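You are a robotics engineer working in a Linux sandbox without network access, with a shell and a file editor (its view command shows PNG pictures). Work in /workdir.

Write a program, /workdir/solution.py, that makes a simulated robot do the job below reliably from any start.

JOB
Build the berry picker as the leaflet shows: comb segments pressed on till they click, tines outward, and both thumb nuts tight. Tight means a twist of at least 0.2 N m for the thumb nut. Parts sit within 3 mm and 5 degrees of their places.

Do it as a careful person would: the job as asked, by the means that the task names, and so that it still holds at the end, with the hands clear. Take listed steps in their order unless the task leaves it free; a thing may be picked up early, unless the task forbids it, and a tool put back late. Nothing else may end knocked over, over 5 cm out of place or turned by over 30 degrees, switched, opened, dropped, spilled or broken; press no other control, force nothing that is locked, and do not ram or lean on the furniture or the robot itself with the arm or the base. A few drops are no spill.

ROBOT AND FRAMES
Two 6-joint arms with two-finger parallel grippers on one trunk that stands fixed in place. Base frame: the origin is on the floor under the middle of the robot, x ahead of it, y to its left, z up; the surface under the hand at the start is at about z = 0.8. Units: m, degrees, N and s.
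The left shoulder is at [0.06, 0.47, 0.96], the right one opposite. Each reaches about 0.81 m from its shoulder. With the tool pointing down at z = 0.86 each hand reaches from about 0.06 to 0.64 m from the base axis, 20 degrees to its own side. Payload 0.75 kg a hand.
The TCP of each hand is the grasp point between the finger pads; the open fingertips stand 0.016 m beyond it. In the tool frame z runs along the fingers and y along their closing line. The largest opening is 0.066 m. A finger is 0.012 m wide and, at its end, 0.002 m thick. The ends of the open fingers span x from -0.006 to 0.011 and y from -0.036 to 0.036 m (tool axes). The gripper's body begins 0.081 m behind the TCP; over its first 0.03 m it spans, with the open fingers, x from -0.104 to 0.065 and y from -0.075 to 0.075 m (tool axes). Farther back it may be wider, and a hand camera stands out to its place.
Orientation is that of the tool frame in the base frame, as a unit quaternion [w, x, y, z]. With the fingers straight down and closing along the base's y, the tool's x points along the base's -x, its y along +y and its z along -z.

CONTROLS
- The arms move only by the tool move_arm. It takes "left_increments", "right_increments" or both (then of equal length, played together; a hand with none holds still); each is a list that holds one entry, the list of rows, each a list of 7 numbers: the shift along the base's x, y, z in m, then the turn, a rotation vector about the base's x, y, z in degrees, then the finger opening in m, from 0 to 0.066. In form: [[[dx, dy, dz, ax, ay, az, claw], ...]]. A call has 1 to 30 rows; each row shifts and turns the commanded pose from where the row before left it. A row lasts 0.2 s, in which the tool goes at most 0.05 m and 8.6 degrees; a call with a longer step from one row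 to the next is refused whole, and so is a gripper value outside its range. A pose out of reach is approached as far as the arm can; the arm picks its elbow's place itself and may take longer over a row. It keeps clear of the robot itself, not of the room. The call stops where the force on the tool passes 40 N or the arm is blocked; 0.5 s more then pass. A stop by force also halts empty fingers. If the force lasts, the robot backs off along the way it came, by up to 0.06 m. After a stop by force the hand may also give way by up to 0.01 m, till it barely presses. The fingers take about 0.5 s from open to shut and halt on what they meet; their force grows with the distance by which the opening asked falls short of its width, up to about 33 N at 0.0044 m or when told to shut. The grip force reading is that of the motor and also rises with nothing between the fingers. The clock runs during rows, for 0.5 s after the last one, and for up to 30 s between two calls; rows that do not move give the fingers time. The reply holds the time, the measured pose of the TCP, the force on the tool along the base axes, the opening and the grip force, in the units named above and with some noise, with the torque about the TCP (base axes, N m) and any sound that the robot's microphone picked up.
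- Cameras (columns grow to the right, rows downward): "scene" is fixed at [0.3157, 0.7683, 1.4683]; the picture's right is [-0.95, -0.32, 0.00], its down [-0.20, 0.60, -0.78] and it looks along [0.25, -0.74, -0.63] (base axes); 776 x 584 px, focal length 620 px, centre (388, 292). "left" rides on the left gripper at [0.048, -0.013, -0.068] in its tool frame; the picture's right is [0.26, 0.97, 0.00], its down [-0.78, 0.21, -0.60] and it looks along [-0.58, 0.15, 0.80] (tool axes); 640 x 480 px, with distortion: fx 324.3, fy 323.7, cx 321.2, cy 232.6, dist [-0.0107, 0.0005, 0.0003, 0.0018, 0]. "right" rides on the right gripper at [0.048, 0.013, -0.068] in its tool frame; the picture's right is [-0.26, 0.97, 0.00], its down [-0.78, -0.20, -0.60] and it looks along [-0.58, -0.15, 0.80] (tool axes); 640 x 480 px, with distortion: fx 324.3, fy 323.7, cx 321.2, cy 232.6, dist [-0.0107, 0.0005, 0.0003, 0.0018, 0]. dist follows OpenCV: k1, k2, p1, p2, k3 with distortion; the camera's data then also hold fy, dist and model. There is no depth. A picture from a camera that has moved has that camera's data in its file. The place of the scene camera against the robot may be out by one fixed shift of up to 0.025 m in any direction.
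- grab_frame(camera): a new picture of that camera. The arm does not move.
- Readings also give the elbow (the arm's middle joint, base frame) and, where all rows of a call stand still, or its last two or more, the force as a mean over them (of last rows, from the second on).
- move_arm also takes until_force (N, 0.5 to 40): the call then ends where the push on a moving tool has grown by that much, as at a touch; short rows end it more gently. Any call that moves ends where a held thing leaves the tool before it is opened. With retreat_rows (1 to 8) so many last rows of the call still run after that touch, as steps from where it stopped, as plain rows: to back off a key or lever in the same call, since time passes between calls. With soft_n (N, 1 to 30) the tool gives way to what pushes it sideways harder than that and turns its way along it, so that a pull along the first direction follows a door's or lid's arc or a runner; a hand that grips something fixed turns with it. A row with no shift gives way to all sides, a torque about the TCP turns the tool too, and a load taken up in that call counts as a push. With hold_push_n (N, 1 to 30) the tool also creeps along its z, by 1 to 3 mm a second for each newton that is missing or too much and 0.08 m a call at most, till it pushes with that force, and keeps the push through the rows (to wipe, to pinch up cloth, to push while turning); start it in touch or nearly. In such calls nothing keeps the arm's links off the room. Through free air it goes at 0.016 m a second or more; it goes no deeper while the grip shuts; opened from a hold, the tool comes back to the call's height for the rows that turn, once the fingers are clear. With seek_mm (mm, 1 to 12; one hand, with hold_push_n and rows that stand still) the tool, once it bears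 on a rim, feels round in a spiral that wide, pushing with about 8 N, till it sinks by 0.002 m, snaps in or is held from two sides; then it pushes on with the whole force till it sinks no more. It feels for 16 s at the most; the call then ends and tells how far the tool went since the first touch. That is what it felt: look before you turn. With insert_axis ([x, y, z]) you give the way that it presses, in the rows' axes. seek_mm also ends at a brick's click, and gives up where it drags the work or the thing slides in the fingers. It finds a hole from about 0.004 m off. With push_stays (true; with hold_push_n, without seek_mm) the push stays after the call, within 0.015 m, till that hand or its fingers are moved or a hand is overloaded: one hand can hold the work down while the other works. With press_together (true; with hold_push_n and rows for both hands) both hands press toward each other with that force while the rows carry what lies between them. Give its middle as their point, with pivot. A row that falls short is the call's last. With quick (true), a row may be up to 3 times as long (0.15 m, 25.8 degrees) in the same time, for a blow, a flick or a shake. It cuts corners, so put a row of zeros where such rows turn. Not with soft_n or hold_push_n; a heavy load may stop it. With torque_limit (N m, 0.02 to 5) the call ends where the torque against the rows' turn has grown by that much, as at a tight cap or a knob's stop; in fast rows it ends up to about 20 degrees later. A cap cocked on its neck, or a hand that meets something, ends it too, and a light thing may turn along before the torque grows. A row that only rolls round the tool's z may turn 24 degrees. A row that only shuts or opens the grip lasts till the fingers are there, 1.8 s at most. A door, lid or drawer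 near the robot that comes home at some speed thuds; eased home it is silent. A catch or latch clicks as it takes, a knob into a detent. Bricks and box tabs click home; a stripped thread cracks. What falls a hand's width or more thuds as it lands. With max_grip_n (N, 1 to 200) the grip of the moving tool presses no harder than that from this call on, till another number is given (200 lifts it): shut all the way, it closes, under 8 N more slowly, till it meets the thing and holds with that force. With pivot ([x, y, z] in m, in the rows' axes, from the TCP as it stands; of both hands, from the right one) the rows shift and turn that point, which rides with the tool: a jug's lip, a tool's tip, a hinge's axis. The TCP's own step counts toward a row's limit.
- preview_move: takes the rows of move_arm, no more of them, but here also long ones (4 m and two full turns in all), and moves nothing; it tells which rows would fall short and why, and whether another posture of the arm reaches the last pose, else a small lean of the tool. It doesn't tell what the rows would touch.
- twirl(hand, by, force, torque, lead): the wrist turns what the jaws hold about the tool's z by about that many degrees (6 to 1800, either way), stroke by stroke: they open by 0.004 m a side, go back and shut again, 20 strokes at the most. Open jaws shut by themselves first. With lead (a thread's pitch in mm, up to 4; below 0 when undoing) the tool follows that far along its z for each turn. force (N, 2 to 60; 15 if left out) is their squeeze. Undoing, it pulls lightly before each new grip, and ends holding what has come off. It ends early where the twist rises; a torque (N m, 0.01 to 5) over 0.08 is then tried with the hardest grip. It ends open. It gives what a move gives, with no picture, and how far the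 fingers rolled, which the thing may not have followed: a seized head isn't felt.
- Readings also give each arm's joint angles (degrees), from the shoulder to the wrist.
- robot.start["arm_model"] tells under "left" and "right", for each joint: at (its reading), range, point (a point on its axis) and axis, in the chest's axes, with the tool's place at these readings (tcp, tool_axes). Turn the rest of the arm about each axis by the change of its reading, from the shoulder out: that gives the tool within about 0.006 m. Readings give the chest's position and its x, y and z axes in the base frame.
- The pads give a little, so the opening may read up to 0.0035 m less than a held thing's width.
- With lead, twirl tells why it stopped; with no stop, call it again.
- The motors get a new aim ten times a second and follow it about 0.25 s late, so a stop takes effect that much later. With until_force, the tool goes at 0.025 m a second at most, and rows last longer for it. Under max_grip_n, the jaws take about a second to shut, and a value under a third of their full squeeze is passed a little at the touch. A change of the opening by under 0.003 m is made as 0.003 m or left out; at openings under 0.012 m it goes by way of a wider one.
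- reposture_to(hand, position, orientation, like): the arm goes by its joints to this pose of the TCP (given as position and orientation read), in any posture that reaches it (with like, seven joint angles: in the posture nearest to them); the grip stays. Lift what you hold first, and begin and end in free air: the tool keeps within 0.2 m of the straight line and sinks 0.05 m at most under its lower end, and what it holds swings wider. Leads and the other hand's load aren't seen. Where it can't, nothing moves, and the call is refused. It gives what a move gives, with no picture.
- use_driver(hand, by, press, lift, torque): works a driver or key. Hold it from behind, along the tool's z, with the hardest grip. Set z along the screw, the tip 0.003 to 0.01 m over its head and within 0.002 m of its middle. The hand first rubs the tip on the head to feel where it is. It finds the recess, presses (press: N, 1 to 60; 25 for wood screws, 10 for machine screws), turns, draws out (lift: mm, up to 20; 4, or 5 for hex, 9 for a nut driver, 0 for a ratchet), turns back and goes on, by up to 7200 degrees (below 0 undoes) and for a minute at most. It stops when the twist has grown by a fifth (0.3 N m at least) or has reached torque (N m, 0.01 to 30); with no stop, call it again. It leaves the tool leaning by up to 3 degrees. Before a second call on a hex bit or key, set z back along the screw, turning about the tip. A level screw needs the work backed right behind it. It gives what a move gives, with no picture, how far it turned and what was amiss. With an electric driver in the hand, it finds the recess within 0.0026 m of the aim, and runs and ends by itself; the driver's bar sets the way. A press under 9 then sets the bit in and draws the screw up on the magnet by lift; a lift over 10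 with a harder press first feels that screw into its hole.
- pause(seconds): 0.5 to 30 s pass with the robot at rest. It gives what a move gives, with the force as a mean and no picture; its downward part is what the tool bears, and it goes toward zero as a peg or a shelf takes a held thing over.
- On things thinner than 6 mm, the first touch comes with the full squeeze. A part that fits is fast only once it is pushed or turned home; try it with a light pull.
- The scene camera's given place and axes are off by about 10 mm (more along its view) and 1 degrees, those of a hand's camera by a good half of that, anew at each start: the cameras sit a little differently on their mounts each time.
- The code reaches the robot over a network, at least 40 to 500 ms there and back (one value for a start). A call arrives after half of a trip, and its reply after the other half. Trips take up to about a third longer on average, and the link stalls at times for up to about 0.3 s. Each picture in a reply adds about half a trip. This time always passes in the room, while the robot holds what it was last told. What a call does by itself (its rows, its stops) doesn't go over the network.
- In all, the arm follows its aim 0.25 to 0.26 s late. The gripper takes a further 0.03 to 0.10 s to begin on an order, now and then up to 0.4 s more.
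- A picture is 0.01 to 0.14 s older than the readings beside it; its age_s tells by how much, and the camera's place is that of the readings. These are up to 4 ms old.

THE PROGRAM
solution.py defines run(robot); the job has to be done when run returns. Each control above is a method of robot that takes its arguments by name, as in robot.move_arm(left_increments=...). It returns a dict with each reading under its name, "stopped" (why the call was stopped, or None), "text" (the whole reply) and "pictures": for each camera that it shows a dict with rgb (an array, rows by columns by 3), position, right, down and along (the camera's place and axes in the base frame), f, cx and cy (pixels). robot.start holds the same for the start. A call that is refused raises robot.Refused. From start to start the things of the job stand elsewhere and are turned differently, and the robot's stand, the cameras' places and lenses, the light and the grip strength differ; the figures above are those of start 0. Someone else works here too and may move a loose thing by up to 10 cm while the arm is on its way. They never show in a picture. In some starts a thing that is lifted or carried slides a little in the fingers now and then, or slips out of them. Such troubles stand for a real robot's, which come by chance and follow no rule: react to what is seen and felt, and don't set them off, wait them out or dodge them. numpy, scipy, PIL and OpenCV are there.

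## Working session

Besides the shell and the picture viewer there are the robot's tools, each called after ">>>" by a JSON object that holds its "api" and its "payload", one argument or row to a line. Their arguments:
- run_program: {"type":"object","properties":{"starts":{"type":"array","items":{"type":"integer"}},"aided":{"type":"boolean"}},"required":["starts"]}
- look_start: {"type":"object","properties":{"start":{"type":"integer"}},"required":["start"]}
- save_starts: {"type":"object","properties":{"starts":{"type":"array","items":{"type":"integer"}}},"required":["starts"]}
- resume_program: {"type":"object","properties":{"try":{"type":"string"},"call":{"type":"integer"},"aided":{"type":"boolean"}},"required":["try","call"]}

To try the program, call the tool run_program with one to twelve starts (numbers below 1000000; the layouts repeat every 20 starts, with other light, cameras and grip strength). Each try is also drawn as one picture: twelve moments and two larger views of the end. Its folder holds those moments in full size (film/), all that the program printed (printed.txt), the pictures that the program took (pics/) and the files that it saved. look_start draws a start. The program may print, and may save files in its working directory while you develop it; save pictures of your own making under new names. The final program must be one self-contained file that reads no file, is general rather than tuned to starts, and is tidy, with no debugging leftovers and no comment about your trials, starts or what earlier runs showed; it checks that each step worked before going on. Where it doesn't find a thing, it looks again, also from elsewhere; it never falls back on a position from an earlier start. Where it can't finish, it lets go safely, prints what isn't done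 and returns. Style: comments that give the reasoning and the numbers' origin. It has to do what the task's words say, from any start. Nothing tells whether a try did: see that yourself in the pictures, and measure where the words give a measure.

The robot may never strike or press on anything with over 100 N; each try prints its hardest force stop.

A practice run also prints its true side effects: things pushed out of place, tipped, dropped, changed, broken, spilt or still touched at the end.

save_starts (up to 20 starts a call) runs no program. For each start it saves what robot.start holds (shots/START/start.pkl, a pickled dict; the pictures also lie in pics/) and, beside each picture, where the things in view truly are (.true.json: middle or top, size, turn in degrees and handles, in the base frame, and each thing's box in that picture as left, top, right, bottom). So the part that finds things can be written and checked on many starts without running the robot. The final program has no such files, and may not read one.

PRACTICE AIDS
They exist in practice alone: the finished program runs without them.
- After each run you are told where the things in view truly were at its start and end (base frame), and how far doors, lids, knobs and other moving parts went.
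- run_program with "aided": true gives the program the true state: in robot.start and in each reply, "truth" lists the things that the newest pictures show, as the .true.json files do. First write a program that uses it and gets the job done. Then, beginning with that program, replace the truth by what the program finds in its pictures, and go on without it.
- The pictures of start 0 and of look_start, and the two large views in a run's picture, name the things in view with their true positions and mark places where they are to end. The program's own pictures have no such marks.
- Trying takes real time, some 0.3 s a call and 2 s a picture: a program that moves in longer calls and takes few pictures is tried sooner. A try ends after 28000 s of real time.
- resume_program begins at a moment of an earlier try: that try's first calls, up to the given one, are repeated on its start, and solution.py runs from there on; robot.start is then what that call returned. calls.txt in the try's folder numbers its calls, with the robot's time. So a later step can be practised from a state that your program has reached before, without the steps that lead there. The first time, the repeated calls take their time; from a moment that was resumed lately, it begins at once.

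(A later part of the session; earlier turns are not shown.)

View /workdir/w/a.png

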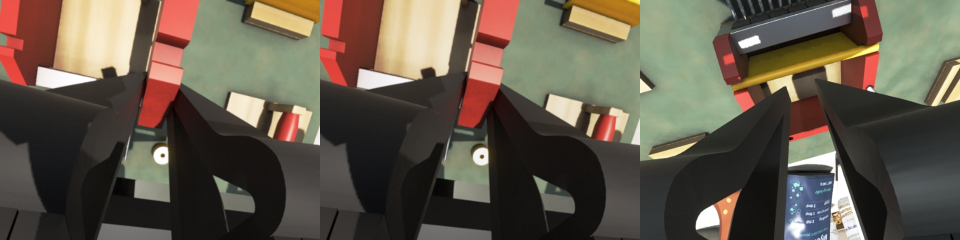

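>>> {"api": "run_program", "payload": {
  "starts": [2000,2006,2007,2009,2012,2014,2016,2018,2025,2035,2030,2021],
  "aided": false
}}

```text
start 2000: the program ran to its end; ended at 1370 s after 812 calls; force stops 0; side effects: none; picture: runs/041_start2000/film.png
truly, at the start (base frame, m): clamp bar middle [0.485, -0.265, 0.829], turned -90.0 degrees; picker side middle [0.555, 0.285, 0.852], turned -90.0 degrees; picker side middle [0.555, 0.225, 0.852], turned -90.0 degrees; picker back middle [0.605, -0.245, 0.852], turned -90.0 degrees; berry gate middle [0.555, -0.245, 0.847], turned -90.0 degrees; handle plate middle [0.376, -0.284, 0.84], turned -143.0 degrees; comb segment middle [0.368, 0.363, 0.824], turned 119.0 degrees; comb segment middle [0.375, -0.052, 0.824], turned -13.0 degrees; comb segment middle [0.403, 0.235, 0.824], turned 78.0 degrees; comb segment middle [0.464, 0.13, 0.824], turned -113.0 degrees; comb segment middle [0.347, 0.122, 0.824], turned 79.0 degrees; thumb nut middle [0.295, -0.163, 0.823], turned -102.0 degrees; thumb nut middle [0.521, -0.095, 0.823], turned -1.0 degrees; picker floor middle [0.475, 0.005, 0.862], turned -90.0 degrees; picker work board middle [0.495, 0.005, 0.807], turned -90.0 degrees; side wall block middle [0.565, 0.255, 0.824], turned 0.0 degrees
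truly, at the end (base frame, m): clamp bar middle [0.384, -0.008, 0.839], turned 89.0 degrees; picker side middle [0.44, 0.052, 0.856], turned -91.0 degrees; picker side middle [0.437, -0.071, 0.856], turned -91.0 degrees; berry gate middle [0.409, -0.009, 0.86], turned -92.0 degrees; handle plate middle [0.45, -0.01, 0.912], turned 88.0 degrees; comb segment middle [0.345, -0.052, 0.834], turned -91.0 degrees; comb segment middle [0.346, 0.002, 0.834], turned -91.0 degrees; comb segment middle [0.347, 0.038, 0.834], turned -91.0 degrees; comb segment middle [0.345, -0.034, 0.834], turned -91.0 degrees; comb segment middle [0.346, -0.016, 0.834], turned -91.0 degrees; comb segment middle [0.346, 0.02, 0.834], turned -91.0 degrees; thumb nut middle [0.448, -0.071, 0.903], turned 70.0 degrees; thumb nut middle [0.451, 0.052, 0.903], turned -54.0 degrees; grow bag rim middle [0.479, 0.586, 0.993]; open grow bag middle [0.479, 0.586, 0.876], turned -90.0 degrees
In its place: comb segment
In its place: comb segment
In its place: comb segment
In its place: comb segment
In its place: comb segment
In its place: comb segment
In its place: clamp bar
In its place: side
In its place: side
In its place: back
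In its place: gate
In its place: handle plate
In its place: thumb nut
The thumb nut is tight, at about 0.33 N m.
In its place: thumb nut
The thumb nut is tight, at about 0.36 N m.
The gate hangs 0.1 mm off the middle.
The berry picker is built.

start 2006: the program ran to its end; ended at 1555 s after 882 calls; force stops 0; side effects: none; picture: runs/041_start2006/film.png
truly, at the start (base frame, m): clamp bar middle [0.435, -0.215, 0.829], turned -90.0 degrees; picker side middle [0.505, 0.335, 0.852], turned -90.0 degrees; picker side middle [0.505, 0.275, 0.852], turned -90.0 degrees; picker back middle [0.555, -0.195, 0.852], turned -90.0 degrees; berry gate middle [0.505, -0.195, 0.847], turned -90.0 degrees; handle plate middle [0.317, -0.272, 0.84], turned -179.0 degrees; comb segment middle [0.344, 0.407, 0.824], turned -90.0 degrees; comb segment middle [0.344, 0.359, 0.824], turned -90.0 degrees; comb segment middle [0.344, 0.311, 0.824], turned -90.0 degrees; comb segment middle [0.342, 0.264, 0.824], turned -104.0 degrees; comb segment middle [0.358, 0.178, 0.824], turned -138.0 degrees; comb segment middle [0.268, 0.065, 0.824], turned 29.0 degrees; thumb nut middle [0.322, -0.076, 0.823], turned 170.0 degrees; thumb nut middle [0.462, -0.097, 0.823], turned 142.0 degrees; picker floor middle [0.425, 0.055, 0.862], turned -90.0 degrees; picker work board middle [0.445, 0.055, 0.807], turned -90.0 degrees
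truly, at the end (base frame, m): clamp bar middle [0.357, 0.023, 0.839], turned -96.0 degrees; picker side middle [0.404, -0.044, 0.856], turned -97.0 degrees; picker side middle [0.417, 0.078, 0.856], turned -96.0 degrees; berry gate middle [0.381, 0.019, 0.86], turned -96.0 degrees; handle plate middle [0.421, 0.015, 0.912], turned -96.0 degrees; comb segment middle [0.314, -0.018, 0.834], turned -96.0 degrees; comb segment middle [0.317, 0.018, 0.834], turned -96.0 degrees; comb segment middle [0.319, 0.036, 0.834], turned -96.0 degrees; comb segment middle [0.321, 0.053, 0.834], turned -96.0 degrees; comb segment middle [0.316, 0.0, 0.834], turned -96.0 degrees; comb segment middle [0.323, 0.071, 0.834], turned -96.0 degrees; thumb nut middle [0.428, 0.077, 0.903], turned 88.0 degrees; thumb nut middle [0.416, -0.045, 0.903], turned 171.0 degrees; grow bag rim middle [0.429, 0.636, 0.993]; side wall block middle [0.515, 0.306, 0.824], turned 1.0 degrees; back wall block middle [0.529, -0.195, 0.824], turned -90.0 degrees
In its place: comb segment
In its place: comb segment
In its place: comb segment
In its place: comb segment
In its place: comb segment
In its place: comb segment
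In its place: clamp bar
In its place: side
In its place: side
In its place: back
In its place: gate
In its place: handle plate
In its place: thumb nut
The thumb nut is tight, at about 0.34 N m.
In its place: thumb nut
Trying again: the floor has turned with the nut
The thumb nut is tight, at about 0.38 N m.
Trying again: the gate is not to be made out
The gate hangs 1.2 mm off the middle.
The berry picker is built.

start 2007: the program ran to its end; ended at 1502 s after 825 calls; force stops 0; side effects: none; picture: runs/041_start2007/film.png
truly, at the start (base frame, m): clamp bar middle [0.444, -0.353, 0.822], turned -105.0 degrees; picker side middle [0.505, 0.285, 0.852], turned -90.0 degrees; picker side middle [0.505, 0.225, 0.852], turned -90.0 degrees; picker back middle [0.555, -0.245, 0.852], turned -90.0 degrees; berry gate middle [0.505, -0.245, 0.847], turned -90.0 degrees; handle plate middle [0.336, -0.295, 0.84], turned 88.0 degrees; comb segment middle [0.38, 0.375, 0.824], turned -113.0 degrees; comb segment middle [0.302, 0.319, 0.824], turned 87.0 degrees; comb segment middle [0.393, 0.252, 0.824], turned 21.0 degrees; comb segment middle [0.477, 0.137, 0.824], turned 48.0 degrees; comb segment middle [0.289, 0.205, 0.824], turned -78.0 degrees; comb segment middle [0.31, 0.114, 0.824], turned -146.0 degrees; thumb nut middle [0.337, -0.187, 0.823], turned 14.0 degrees; thumb nut middle [0.258, 0.012, 0.823], turned -91.0 degrees; picker floor middle [0.425, 0.005, 0.862], turned -90.0 degrees; back wall block middle [0.53, -0.245, 0.824], turned -90.0 degrees
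truly, at the end (base frame, m): clamp bar middle [0.364, 0.015, 0.839], turned 85.0 degrees; picker side middle [0.424, 0.07, 0.856], turned -95.0 degrees; picker side middle [0.413, -0.052, 0.856], turned -94.0 degrees; berry gate middle [0.388, 0.014, 0.86], turned 85.0 degrees; handle plate middle [0.429, 0.009, 0.912], turned -95.0 degrees; comb segment middle [0.321, -0.027, 0.834], turned -95.0 degrees; comb segment middle [0.323, -0.009, 0.834], turned -95.0 degrees; comb segment middle [0.33, 0.063, 0.834], turned -95.0 degrees; comb segment middle [0.326, 0.027, 0.834], turned -95.0 degrees; comb segment middle [0.328, 0.045, 0.834], turned -95.0 degrees; comb segment middle [0.325, 0.009, 0.834], turned -95.0 degrees; thumb nut middle [0.424, -0.053, 0.903], turned -105.0 degrees; thumb nut middle [0.435, 0.07, 0.903], turned 47.0 degrees; grow bag rim middle [0.429, 0.586, 0.993]; open grow bag middle [0.429, 0.586, 0.876], turned -90.0 degrees; side wall block middle [0.515, 0.255, 0.824], turned 0.0 degrees
In its place: comb segment
In its place: comb segment
In its place: comb segment
In its place: comb segment
In its place: comb segment
In its place: comb segment
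In its place: clamp bar
In its place: side
In its place: side
In its place: back
In its place: gate
In its place: handle plate
In its place: thumb nut
The thumb nut is tight, at about 0.36 N m.
In its place: thumb nut
The thumb nut is tight, at about 0.33 N m.
The gate hangs 1.4 mm off the middle.
The berry picker is built.

start 2009: the program ran to its end; ended at 1419 s after 862 calls; force stops 0; side effects: none; picture: runs/041_start2009/film.png
truly, at the start (base frame, m): clamp bar middle [0.443, -0.29, 0.829], turned 81.0 degrees; picker side middle [0.505, 0.235, 0.852], turned -90.0 degrees; picker side middle [0.505, 0.175, 0.852], turned -90.0 degrees; picker back middle [0.555, -0.295, 0.852], turned -90.0 degrees; berry gate middle [0.505, -0.295, 0.847], turned -90.0 degrees; handle plate middle [0.335, -0.325, 0.84], turned -90.0 degrees; comb segment middle [0.267, 0.287, 0.824], turned 178.0 degrees; comb segment middle [0.421, 0.321, 0.824], turned -121.0 degrees; comb segment middle [0.362, 0.205, 0.824], turned -76.0 degrees; comb segment middle [0.252, -0.027, 0.824], turned 169.0 degrees; comb segment middle [0.252, 0.138, 0.824], turned 165.0 degrees; comb segment middle [0.345, 0.067, 0.824], turned -90.0 degrees; thumb nut middle [0.26, -0.224, 0.823], turned -99.0 degrees; thumb nut middle [0.282, -0.152, 0.823], turned 84.0 degrees; picker floor middle [0.425, -0.045, 0.862], turned -90.0 degrees; picker work board middle [0.445, -0.045, 0.807], turned -90.0 degrees
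truly, at the end (base frame, m): clamp bar middle [0.376, -0.046, 0.839], turned -86.0 degrees; picker side middle [0.434, -0.104, 0.856], turned -87.0 degrees; picker side middle [0.426, 0.018, 0.856], turned -85.0 degrees; berry gate middle [0.4, -0.046, 0.86], turned 93.0 degrees; handle plate middle [0.442, -0.042, 0.912], turned 94.0 degrees; comb segment middle [0.339, -0.076, 0.834], turned -86.0 degrees; comb segment middle [0.34, -0.094, 0.834], turned -86.0 degrees; comb segment middle [0.338, -0.058, 0.834], turned -86.0 degrees; comb segment middle [0.335, -0.023, 0.834], turned -86.0 degrees; comb segment middle [0.334, -0.005, 0.834], turned -86.0 degrees; comb segment middle [0.337, -0.041, 0.834], turned -86.0 degrees; thumb nut middle [0.445, -0.104, 0.903], turned -118.0 degrees; thumb nut middle [0.437, 0.019, 0.903], turned 123.0 degrees; grow bag rim middle [0.429, 0.536, 0.993]; open grow bag middle [0.429, 0.536, 0.876], turned -90.0 degrees; back wall block middle [0.53, -0.295, 0.824], turned -90.0 degrees
In its place: comb segment
In its place: comb segment
In its place: comb segment
In its place: comb segment
In its place: comb segment
In its place: comb segment
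In its place: clamp bar
In its place: side
In its place: side
In its place: back
In its place: gate
In its place: handle plate
In its place: thumb nut
The thumb nut is tight, at about 0.41 N m.
Trying again: the thumb nut has slipped out of the fingers
In its place: thumb nut
The thumb nut is tight, at about 0.38 N m.
The gate hangs 0.7 mm off the middle.
The berry picker is built.

start 2012: the program ran to its end; ended at 1431 s after 879 calls; force stops 0; side effects: none; picture: runs/041_start2012/film.png
truly, at the start (base frame, m): clamp bar middle [0.477, -0.217, 0.829], turned -77.0 degrees; picker side middle [0.555, 0.235, 0.852], turned -90.0 degrees; picker side middle [0.555, 0.175, 0.852], turned -90.0 degrees; picker back middle [0.605, -0.295, 0.852], turned -90.0 degrees; berry gate middle [0.555, -0.295, 0.847], turned -90.0 degrees; handle plate middle [0.419, -0.421, 0.84], turned -50.0 degrees; comb segment middle [0.542, 0.323, 0.824], turned 115.0 degrees; comb segment middle [0.395, 0.259, 0.824], turned -90.0 degrees; comb segment middle [0.395, 0.211, 0.824], turned -90.0 degrees; comb segment middle [0.343, 0.154, 0.824], turned -60.0 degrees; comb segment middle [0.454, 0.124, 0.824], turned -99.0 degrees; comb segment middle [0.395, 0.067, 0.824], turned -90.0 degrees; thumb nut middle [0.329, -0.139, 0.823], turned -128.0 degrees; thumb nut middle [0.361, -0.013, 0.823], turned 78.0 degrees; picker floor middle [0.475, -0.045, 0.862], turned -90.0 degrees; picker work board middle [0.495, -0.045, 0.807], turned -90.0 degrees
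truly, at the end (base frame, m): clamp bar middle [0.39, -0.031, 0.839], turned -87.0 degrees; picker side middle [0.447, -0.089, 0.856], turned -88.0 degrees; picker side middle [0.442, 0.034, 0.856], turned -88.0 degrees; berry gate middle [0.415, -0.029, 0.86], turned 92.0 degrees; handle plate middle [0.456, -0.027, 0.912], turned 92.0 degrees; comb segment middle [0.353, -0.059, 0.834], turned -87.0 degrees; comb segment middle [0.354, -0.077, 0.834], turned -87.0 degrees; comb segment middle [0.35, 0.013, 0.834], turned -87.0 degrees; comb segment middle [0.351, -0.005, 0.834], turned -87.0 degrees; comb segment middle [0.351, -0.023, 0.834], turned -87.0 degrees; comb segment middle [0.352, -0.041, 0.834], turned -87.0 degrees; thumb nut middle [0.453, 0.034, 0.903], turned -50.0 degrees; thumb nut middle [0.459, -0.089, 0.903], turned 124.0 degrees; grow bag rim middle [0.479, 0.536, 0.993]; open grow bag middle [0.479, 0.536, 0.876], turned -90.0 degrees
In its place: comb segment
In its place: comb segment
In its place: comb segment
In its place: comb segment
In its place: comb segment
In its place: comb segment
In its place: clamp bar
Trying again: the side has slipped out of the fingers
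In its place: side
In its place: side
In its place: back
In its place: gate
In its place: handle plate
In its place: thumb nut
The thumb nut is tight, at about 0.33 N m.
In its place: thumb nut
The thumb nut is tight, at about 0.35 N m.
The gate hangs 0.1 mm off the middle.
The berry picker is built.

start 2014: the program ran to its end; ended at 1704 s after 857 calls; force stops 0; side effects: none; picture: runs/041_start2014/film.png
truly, at the start (base frame, m): clamp bar middle [0.472, -0.346, 0.829], turned -85.0 degrees; picker side middle [0.555, 0.135, 0.852], turned -90.0 degrees; picker side middle [0.555, 0.075, 0.852], turned -90.0 degrees; picker back middle [0.605, -0.395, 0.852], turned -90.0 degrees; berry gate middle [0.555, -0.395, 0.847], turned -90.0 degrees; handle plate middle [0.432, -0.523, 0.84], turned 173.0 degrees; comb segment middle [0.454, 0.22, 0.824], turned 125.0 degrees; comb segment middle [0.315, 0.119, 0.824], turned 1.0 degrees; comb segment middle [0.394, 0.111, 0.824], turned -90.0 degrees; comb segment middle [0.445, -0.052, 0.824], turned 91.0 degrees; comb segment middle [0.394, 0.015, 0.824], turned -90.0 degrees; comb segment middle [0.348, -0.171, 0.824], turned -8.0 degrees; thumb nut middle [0.3, -0.254, 0.823], turned -22.0 degrees; thumb nut middle [0.32, -0.385, 0.823], turned -74.0 degrees; picker floor middle [0.475, -0.145, 0.862], turned -90.0 degrees; picker work board middle [0.495, -0.145, 0.807], turned -90.0 degrees
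truly, at the end (base frame, m): clamp bar middle [0.371, -0.09, 0.839], turned -94.0 degrees; picker side middle [0.43, -0.033, 0.856], turned -94.0 degrees; picker side middle [0.421, -0.156, 0.856], turned -94.0 degrees; berry gate middle [0.396, -0.093, 0.86], turned -94.0 degrees; handle plate middle [0.437, -0.095, 0.912], turned -94.0 degrees; comb segment middle [0.33, -0.133, 0.834], turned -94.0 degrees; comb segment middle [0.332, -0.097, 0.834], turned -94.0 degrees; comb segment middle [0.331, -0.115, 0.834], turned -94.0 degrees; comb segment middle [0.335, -0.061, 0.834], turned -94.0 degrees; comb segment middle [0.333, -0.079, 0.834], turned -94.0 degrees; comb segment middle [0.336, -0.043, 0.834], turned -94.0 degrees; thumb nut middle [0.441, -0.034, 0.903], turned 29.0 degrees; thumb nut middle [0.433, -0.157, 0.903], turned -20.0 degrees; grow bag rim middle [0.479, 0.436, 0.993]; open grow bag middle [0.479, 0.436, 0.876], turned -90.0 degrees; picker floor middle [0.425, -0.095, 0.862], turned -94.0 degrees
In its place: comb segment
In its place: comb segment
In its place: comb segment
In its place: comb segment
In its place: comb segment
In its place: comb segment
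In its place: clamp bar
In its place: side
In its place: side
In its place: back
In its place: gate
In its place: handle plate
In its place: thumb nut
The thumb nut is tight, at about 0.34 N m.
In its place: thumb nut
The thumb nut is tight, at about 0.36 N m.
The gate hangs 0.9 mm off the middle.
The berry picker is built.

start 2016: the program ran to its end; ended at 1396 s after 813 calls; force stops 0; side effects: none; picture: runs/041_start2016/film.png
truly, at the start (base frame, m): clamp bar middle [0.358, -0.241, 0.829], turned -65.0 degrees; picker side middle [0.505, 0.235, 0.852], turned -90.0 degrees; picker side middle [0.505, 0.175, 0.852], turned -90.0 degrees; picker back middle [0.555, -0.295, 0.852], turned -90.0 degrees; berry gate middle [0.505, -0.295, 0.847], turned -90.0 degrees; handle plate middle [0.335, -0.42, 0.84], turned -76.0 degrees; comb segment middle [0.429, 0.321, 0.824], turned 78.0 degrees; comb segment middle [0.344, 0.259, 0.824], turned -90.0 degrees; comb segment middle [0.273, 0.16, 0.824], turned -167.0 degrees; comb segment middle [0.28, -0.067, 0.824], turned 28.0 degrees; comb segment middle [0.449, 0.091, 0.824], turned 33.0 degrees; comb segment middle [0.366, 0.116, 0.824], turned -1.0 degrees; thumb nut middle [0.268, 0.017, 0.823], turned 79.0 degrees; thumb nut middle [0.262, -0.173, 0.823], turned -46.0 degrees; picker floor middle [0.425, -0.045, 0.862], turned -90.0 degrees; picker work board middle [0.445, -0.045, 0.807], turned -90.0 degrees
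truly, at the end (base frame, m): clamp bar middle [0.372, -0.039, 0.839], turned -92.0 degrees; picker side middle [0.424, -0.102, 0.856], turned -92.0 degrees; picker side middle [0.427, 0.021, 0.856], turned -91.0 degrees; berry gate middle [0.396, -0.038, 0.86], turned 88.0 degrees; handle plate middle [0.437, -0.041, 0.912], turned 88.0 degrees; comb segment middle [0.332, -0.084, 0.834], turned -91.0 degrees; comb segment middle [0.332, -0.066, 0.834], turned -91.0 degrees; comb segment middle [0.333, -0.048, 0.834], turned -91.0 degrees; comb segment middle [0.334, 0.006, 0.834], turned -91.0 degrees; comb segment middle [0.333, -0.03, 0.834], turned -91.0 degrees; comb segment middle [0.333, -0.012, 0.834], turned -91.0 degrees; thumb nut middle [0.435, -0.103, 0.903], turned -136.0 degrees; thumb nut middle [0.438, 0.02, 0.903], turned -9.0 degrees; grow bag rim middle [0.429, 0.536, 0.993]; open grow bag middle [0.429, 0.536, 0.876], turned -90.0 degrees; side wall block middle [0.515, 0.205, 0.824], turned 0.0 degrees
In its place: comb segment
In its place: comb segment
In its place: comb segment
In its place: comb segment
In its place: comb segment
In its place: comb segment
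In its place: clamp bar
In its place: side
In its place: side
In its place: back
In its place: gate
In its place: handle plate
In its place: thumb nut
The thumb nut is tight, at about 0.35 N m.
In its place: thumb nut
The thumb nut is tight, at about 0.36 N m.
The gate hangs 1.4 mm off the middle.
The berry picker is built.

start 2018: the program ran to its end; ended at 839 s after 321 calls; force stops 0; side effects: none; picture: runs/041_start2018/film.png
truly, at the start (base frame, m): clamp bar middle [0.435, -0.315, 0.829], turned -90.0 degrees; picker side middle [0.505, 0.235, 0.852], turned -90.0 degrees; picker side middle [0.505, 0.175, 0.852], turned -90.0 degrees; picker back middle [0.555, -0.295, 0.852], turned -90.0 degrees; berry gate middle [0.505, -0.295, 0.847], turned -90.0 degrees; handle plate middle [0.324, -0.415, 0.84], turned 130.0 degrees; comb segment middle [0.345, 0.307, 0.824], turned -90.0 degrees; comb segment middle [0.345, 0.259, 0.824], turned -90.0 degrees; comb segment middle [0.345, 0.211, 0.824], turned -90.0 degrees; comb segment middle [0.345, 0.163, 0.824], turned -90.0 degrees; comb segment middle [0.366, 0.076, 0.824], turned 54.0 degrees; comb segment middle [0.291, -0.021, 0.824], turned 178.0 degrees; thumb nut middle [0.325, -0.257, 0.823], turned 85.0 degrees; thumb nut middle [0.476, -0.15, 0.823], turned 129.0 degrees; picker floor middle [0.425, -0.045, 0.862], turned -90.0 degrees; picker work board middle [0.445, -0.045, 0.807], turned -90.0 degrees
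truly, at the end (base frame, m): clamp bar middle [0.435, -0.315, 0.829], turned -90.0 degrees; picker side middle [0.505, 0.235, 0.852], turned -90.0 degrees; picker side middle [0.505, 0.175, 0.852], turned -90.0 degrees; picker back middle [0.555, -0.295, 0.852], turned -90.0 degrees; berry gate middle [0.505, -0.295, 0.847], turned -90.0 degrees; handle plate middle [0.324, -0.415, 0.84], turned 130.0 degrees; comb segment middle [0.332, -0.068, 0.834], turned -91.0 degrees; comb segment middle [0.332, -0.05, 0.834], turned -91.0 degrees; comb segment middle [0.405, 0.19, 0.824], turned -92.0 degrees; comb segment middle [0.332, -0.032, 0.834], turned -91.0 degrees; comb segment middle [0.332, -0.014, 0.835], turned -91.0 degrees; comb segment middle [0.332, 0.004, 0.834], turned -91.0 degrees; thumb nut middle [0.325, -0.257, 0.823], turned 85.0 degrees; thumb nut middle [0.476, -0.15, 0.823], turned 129.0 degrees; grow bag rim middle [0.429, 0.536, 0.993]; open grow bag middle [0.429, 0.536, 0.876], turned -90.0 degrees
In its place: comb segment
Trying again: the comb segment is not where it was
In its place: comb segment
In its place: comb segment
In its place: comb segment
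In its place: comb segment
Trying again: no fingertip gets there
Trying again: no fingertip gets there
Trying again: no fingertip gets there
Trying again: no fingertip gets there
Trying again: no fingertip gets there
Trying again: no fingertip gets there
Trying again: no fingertip gets there
Trying again: no fingertip gets there
Trying again: no fingertip gets there
Giving up: a step has gone wrong 9 times
Not done: 1 x comb segment not built in; 1 x clamp bar not built in; 2 x side not built in; 1 x back not built in; 1 x gate not built in; 1 x handle plate not built in; 2 x thumb nut not built in

start 2025: the program ran to its end; ended at 1772 s after 1030 calls; force stops 0; side effects: none; picture: runs/041_start2025/film.png
truly, at the start (base frame, m): clamp bar middle [0.526, -0.411, 0.829], turned 118.0 degrees; picker side middle [0.605, 0.185, 0.852], turned -90.0 degrees; picker side middle [0.605, 0.125, 0.852], turned -90.0 degrees; picker back middle [0.655, -0.345, 0.852], turned -90.0 degrees; berry gate middle [0.605, -0.345, 0.847], turned -90.0 degrees; handle plate middle [0.395, -0.295, 0.84], turned 94.0 degrees; comb segment middle [0.462, 0.308, 0.809], turned -87.0 degrees; comb segment middle [0.414, 0.109, 0.824], turned -90.0 degrees; comb segment middle [0.361, 0.253, 0.824], turned -29.0 degrees; comb segment middle [0.37, -0.086, 0.824], turned -24.0 degrees; comb segment middle [0.506, 0.209, 0.824], turned -165.0 degrees; comb segment middle [0.444, 0.017, 0.824], turned -90.0 degrees; thumb nut middle [0.51, -0.252, 0.823], turned 137.0 degrees; thumb nut middle [0.524, 0.049, 0.823], turned 77.0 degrees; back wall block middle [0.63, -0.345, 0.824], turned -90.0 degrees; picker floor middle [0.525, -0.095, 0.862], turned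 -90.0 degrees
truly, at the end (base frame, m): clamp bar middle [0.383, -0.055, 0.839], turned 93.0 degrees; picker side middle [0.434, 0.009, 0.856], turned -87.0 degrees; picker side middle [0.44, -0.114, 0.856], turned -86.0 degrees; berry gate middle [0.407, -0.053, 0.86], turned 93.0 degrees; handle plate middle [0.448, -0.052, 0.912], turned -87.0 degrees; comb segment middle [0.347, -0.101, 0.834], turned -87.0 degrees; comb segment middle [0.344, -0.048, 0.834], turned -87.0 degrees; comb segment middle [0.345, -0.065, 0.834], turned -87.0 degrees; comb segment middle [0.342, -0.012, 0.834], turned -87.0 degrees; comb segment middle [0.346, -0.083, 0.834], turned -87.0 degrees; comb segment middle [0.343, -0.03, 0.834], turned -87.0 degrees; thumb nut middle [0.445, 0.01, 0.903], turned 121.0 degrees; thumb nut middle [0.451, -0.113, 0.903], turned 135.0 degrees; grow bag rim middle [0.529, 0.486, 0.993]; open grow bag middle [0.529, 0.486, 0.876], turned -90.0 degrees
In its place: comb segment
In its place: comb segment
In its place: comb segment
In its place: comb segment
In its place: comb segment
In its place: comb segment
In its place: clamp bar
Trying again: the floor is not where it was
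Trying again: the side is not to be seen in the fingers
In its place: side
In its place: side
In its place: back
In its place: gate
In its place: handle plate
In its place: thumb nut
Trying again: the floor has turned with the nut
The thumb nut is tight, at about 0.34 N m.
In its place: thumb nut
The thumb nut is tight, at about 0.36 N m.
The gate hangs 1.1 mm off the middle.
The berry picker is built.

start 2035: the program ran to its end; ended at 1496 s after 873 calls; force stops 0; side effects: none; picture: runs/041_start2035/film.png
truly, at the start (base frame, m): clamp bar middle [0.515, -0.061, 0.829], turned 10.0 degrees; picker side middle [0.555, 0.335, 0.852], turned -90.0 degrees; picker side middle [0.555, 0.275, 0.852], turned -90.0 degrees; picker back middle [0.605, -0.195, 0.852], turned -90.0 degrees; berry gate middle [0.555, -0.195, 0.847], turned -90.0 degrees; handle plate middle [0.385, -0.225, 0.84], turned -90.0 degrees; comb segment middle [0.412, 0.358, 0.824], turned 81.0 degrees; comb segment middle [0.298, 0.081, 0.824], turned -4.0 degrees; comb segment middle [0.549, 0.398, 0.824], turned 84.0 degrees; comb segment middle [0.394, 0.263, 0.824], turned -90.0 degrees; comb segment middle [0.326, 0.194, 0.824], turned -52.0 degrees; comb segment middle [0.522, 0.194, 0.824], turned 135.0 degrees; thumb nut middle [0.392, -0.119, 0.823], turned 35.0 degrees; thumb nut middle [0.378, -0.043, 0.823], turned 155.0 degrees; picker floor middle [0.475, 0.055, 0.862], turned -90.0 degrees; picker work board middle [0.495, 0.055, 0.807], turned -90.0 degrees
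truly, at the end (base frame, m): clamp bar middle [0.373, 0.017, 0.839], turned -91.0 degrees; picker side middle [0.429, 0.077, 0.856], turned -91.0 degrees; picker side middle [0.426, -0.046, 0.856], turned -91.0 degrees; berry gate middle [0.397, 0.016, 0.86], turned -91.0 degrees; handle plate middle [0.439, 0.015, 0.912], turned 89.0 degrees; comb segment middle [0.333, -0.009, 0.834], turned -91.0 degrees; comb segment middle [0.335, 0.063, 0.834], turned -91.0 degrees; comb segment middle [0.333, -0.027, 0.834], turned -91.0 degrees; comb segment middle [0.334, 0.027, 0.834], turned -91.0 degrees; comb segment middle [0.335, 0.045, 0.834], turned -91.0 degrees; comb segment middle [0.334, 0.009, 0.834], turned -91.0 degrees; thumb nut middle [0.44, 0.077, 0.903], turned -45.0 degrees; thumb nut middle [0.437, -0.046, 0.903], turned 140.0 degrees; grow bag rim middle [0.479, 0.636, 0.993]
In its place: comb segment
In its place: comb segment
In its place: comb segment
In its place: comb segment
In its place: comb segment
In its place: comb segment
In its place: clamp bar
In its place: side
In its place: side
In its place: back
In its place: gate
In its place: handle plate
In its place: thumb nut
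The thumb nut is tight, at about 0.34 N m.
In its place: thumb nut
The thumb nut is tight, at about 0.41 N m.
The gate hangs 0.0 mm off the middle.
The berry picker is built.

start 2030: the program ran to its end; ended at 1439 s after 892 calls; force stops 0; side effects: none; picture: runs/041_start2030/film.png
truly, at the start (base frame, m): clamp bar middle [0.485, -0.265, 0.829], turned -90.0 degrees; picker side middle [0.555, 0.285, 0.852], turned -90.0 degrees; picker side middle [0.555, 0.225, 0.852], turned -90.0 degrees; picker back middle [0.605, -0.245, 0.852], turned -90.0 degrees; berry gate middle [0.555, -0.245, 0.847], turned -90.0 degrees; handle plate middle [0.363, -0.366, 0.84], turned 165.0 degrees; comb segment middle [0.392, 0.26, 0.824], turned -70.0 degrees; comb segment middle [0.394, 0.309, 0.824], turned -90.0 degrees; comb segment middle [0.331, 0.065, 0.824], turned -72.0 degrees; comb segment middle [0.394, 0.213, 0.824], turned -90.0 degrees; comb segment middle [0.499, -0.094, 0.824], turned -77.0 degrees; comb segment middle [0.48, 0.149, 0.824], turned -4.0 degrees; thumb nut middle [0.312, -0.195, 0.823], turned 60.0 degrees; thumb nut middle [0.375, -0.02, 0.823], turned 140.0 degrees; picker floor middle [0.475, 0.005, 0.862], turned -90.0 degrees; picker work board middle [0.495, 0.005, 0.807], turned -90.0 degrees
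truly, at the end (base frame, m): clamp bar middle [0.393, 0.014, 0.839], turned -96.0 degrees; picker side middle [0.44, -0.053, 0.856], turned -97.0 degrees; picker side middle [0.453, 0.069, 0.856], turned -96.0 degrees; berry gate middle [0.417, 0.01, 0.86], turned -96.0 degrees; handle plate middle [0.458, 0.006, 0.912], turned -96.0 degrees; comb segment middle [0.357, 0.045, 0.834], turned -96.0 degrees; comb segment middle [0.354, 0.009, 0.834], turned -96.0 degrees; comb segment middle [0.359, 0.063, 0.834], turned -96.0 degrees; comb segment middle [0.356, 0.027, 0.834], turned -96.0 degrees; comb segment middle [0.352, -0.009, 0.834], turned -96.0 degrees; comb segment middle [0.35, -0.027, 0.834], turned -96.0 degrees; thumb nut middle [0.465, 0.068, 0.903], turned -60.0 degrees; thumb nut middle [0.451, -0.055, 0.903], turned -157.0 degrees; grow bag rim middle [0.479, 0.586, 0.993]; open grow bag middle [0.479, 0.586, 0.876], turned -90.0 degrees
In its place: comb segment
In its place: comb segment
In its place: comb segment
In its place: comb segment
In its place: comb segment
In its place: comb segment
In its place: clamp bar
In its place: side
In its place: side
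In its place: back
In its place: gate
In its place: handle plate
In its place: thumb nut
The thumb nut is tight, at about 0.39 N m.
In its place: thumb nut
The thumb nut is tight, at about 0.37 N m.
Trying again: the gate is not to be made out
The gate hangs 0.4 mm off the middle.
The berry picker is built.

start 2021: the program ran to its end; ended at 1747 s after 908 calls; force stops 0; side effects: none; picture: runs/041_start2021/film.png
truly, at the start (base frame, m): clamp bar middle [0.485, -0.365, 0.829], turned -90.0 degrees; picker side middle [0.555, 0.185, 0.852], turned -90.0 degrees; picker side middle [0.555, 0.125, 0.852], turned -90.0 degrees; picker back middle [0.605, -0.345, 0.852], turned -90.0 degrees; berry gate middle [0.555, -0.345, 0.847], turned -90.0 degrees; handle plate middle [0.385, -0.375, 0.84], turned -90.0 degrees; comb segment middle [0.394, 0.257, 0.824], turned -90.0 degrees; comb segment middle [0.394, 0.209, 0.824], turned -90.0 degrees; comb segment middle [0.344, -0.07, 0.824], turned -107.0 degrees; comb segment middle [0.488, 0.05, 0.824], turned 174.0 degrees; comb segment middle [0.397, 0.117, 0.824], turned 6.0 degrees; comb segment middle [0.394, 0.017, 0.824], turned -90.0 degrees; thumb nut middle [0.325, -0.188, 0.823], turned -140.0 degrees; thumb nut middle [0.356, -0.134, 0.823], turned 16.0 degrees; picker floor middle [0.475, -0.095, 0.862], turned -90.0 degrees; picker work board middle [0.495, -0.095, 0.807], turned -90.0 degrees
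truly, at the end (base frame, m): clamp bar middle [0.391, -0.06, 0.839], turned -82.0 degrees; picker side middle [0.453, -0.113, 0.856], turned -82.0 degrees; picker side middle [0.436, 0.009, 0.856], turned -82.0 degrees; berry gate middle [0.415, -0.056, 0.86], turned 98.0 degrees; handle plate middle [0.456, -0.05, 0.912], turned -82.0 degrees; comb segment middle [0.358, -0.11, 0.834], turned -82.0 degrees; comb segment middle [0.356, -0.092, 0.834], turned -82.0 degrees; comb segment middle [0.346, -0.021, 0.834], turned -82.0 degrees; comb segment middle [0.349, -0.038, 0.834], turned -82.0 degrees; comb segment middle [0.351, -0.056, 0.834], turned -82.0 degrees; comb segment middle [0.354, -0.074, 0.834], turned -82.0 degrees; thumb nut middle [0.447, 0.01, 0.903], turned -109.0 degrees; thumb nut middle [0.464, -0.112, 0.903], turned 113.0 degrees; grow bag rim middle [0.479, 0.486, 0.993]; open grow bag middle [0.479, 0.486, 0.876], turned -90.0 degrees
In its place: comb segment
In its place: comb segment
In its place: comb segment
In its place: comb segment
In its place: comb segment
In its place: comb segment
In its place: clamp bar
In its place: side
In its place: side
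In its place: back
In its place: gate
Trying again: the handle plate has slipped out of the fingers
In its place: handle plate
In its place: thumb nut
The thumb nut is tight, at about 0.36 N m.
In its place: thumb nut
The thumb nut is tight, at about 0.34 N m.
The gate hangs 0.0 mm off the middle.
The berry picker is built.
```

```bash
cd /workdir && ls && wc -l src/* solution.py
```

```text
pics
runs
shots
solution.py
src
src_ctx10
src_ctx11
src_ctx6
src_ctx8a
src_ctx9a
start0
w
    99 src/a_geom.py
   152 src/b_shape.py
   200 src/c_pic.py
   214 src/c_zparts.py
   352 src/d_arm.py
   356 src/e_plan.py
   140 src/f_find.py
   414 src/g_bench.py
   446 src/h_act.py
   227 src/i_job.py
     9 src/y_head.txt
    12 src/z_run.py
  2578 solution.py
  5199 total
```

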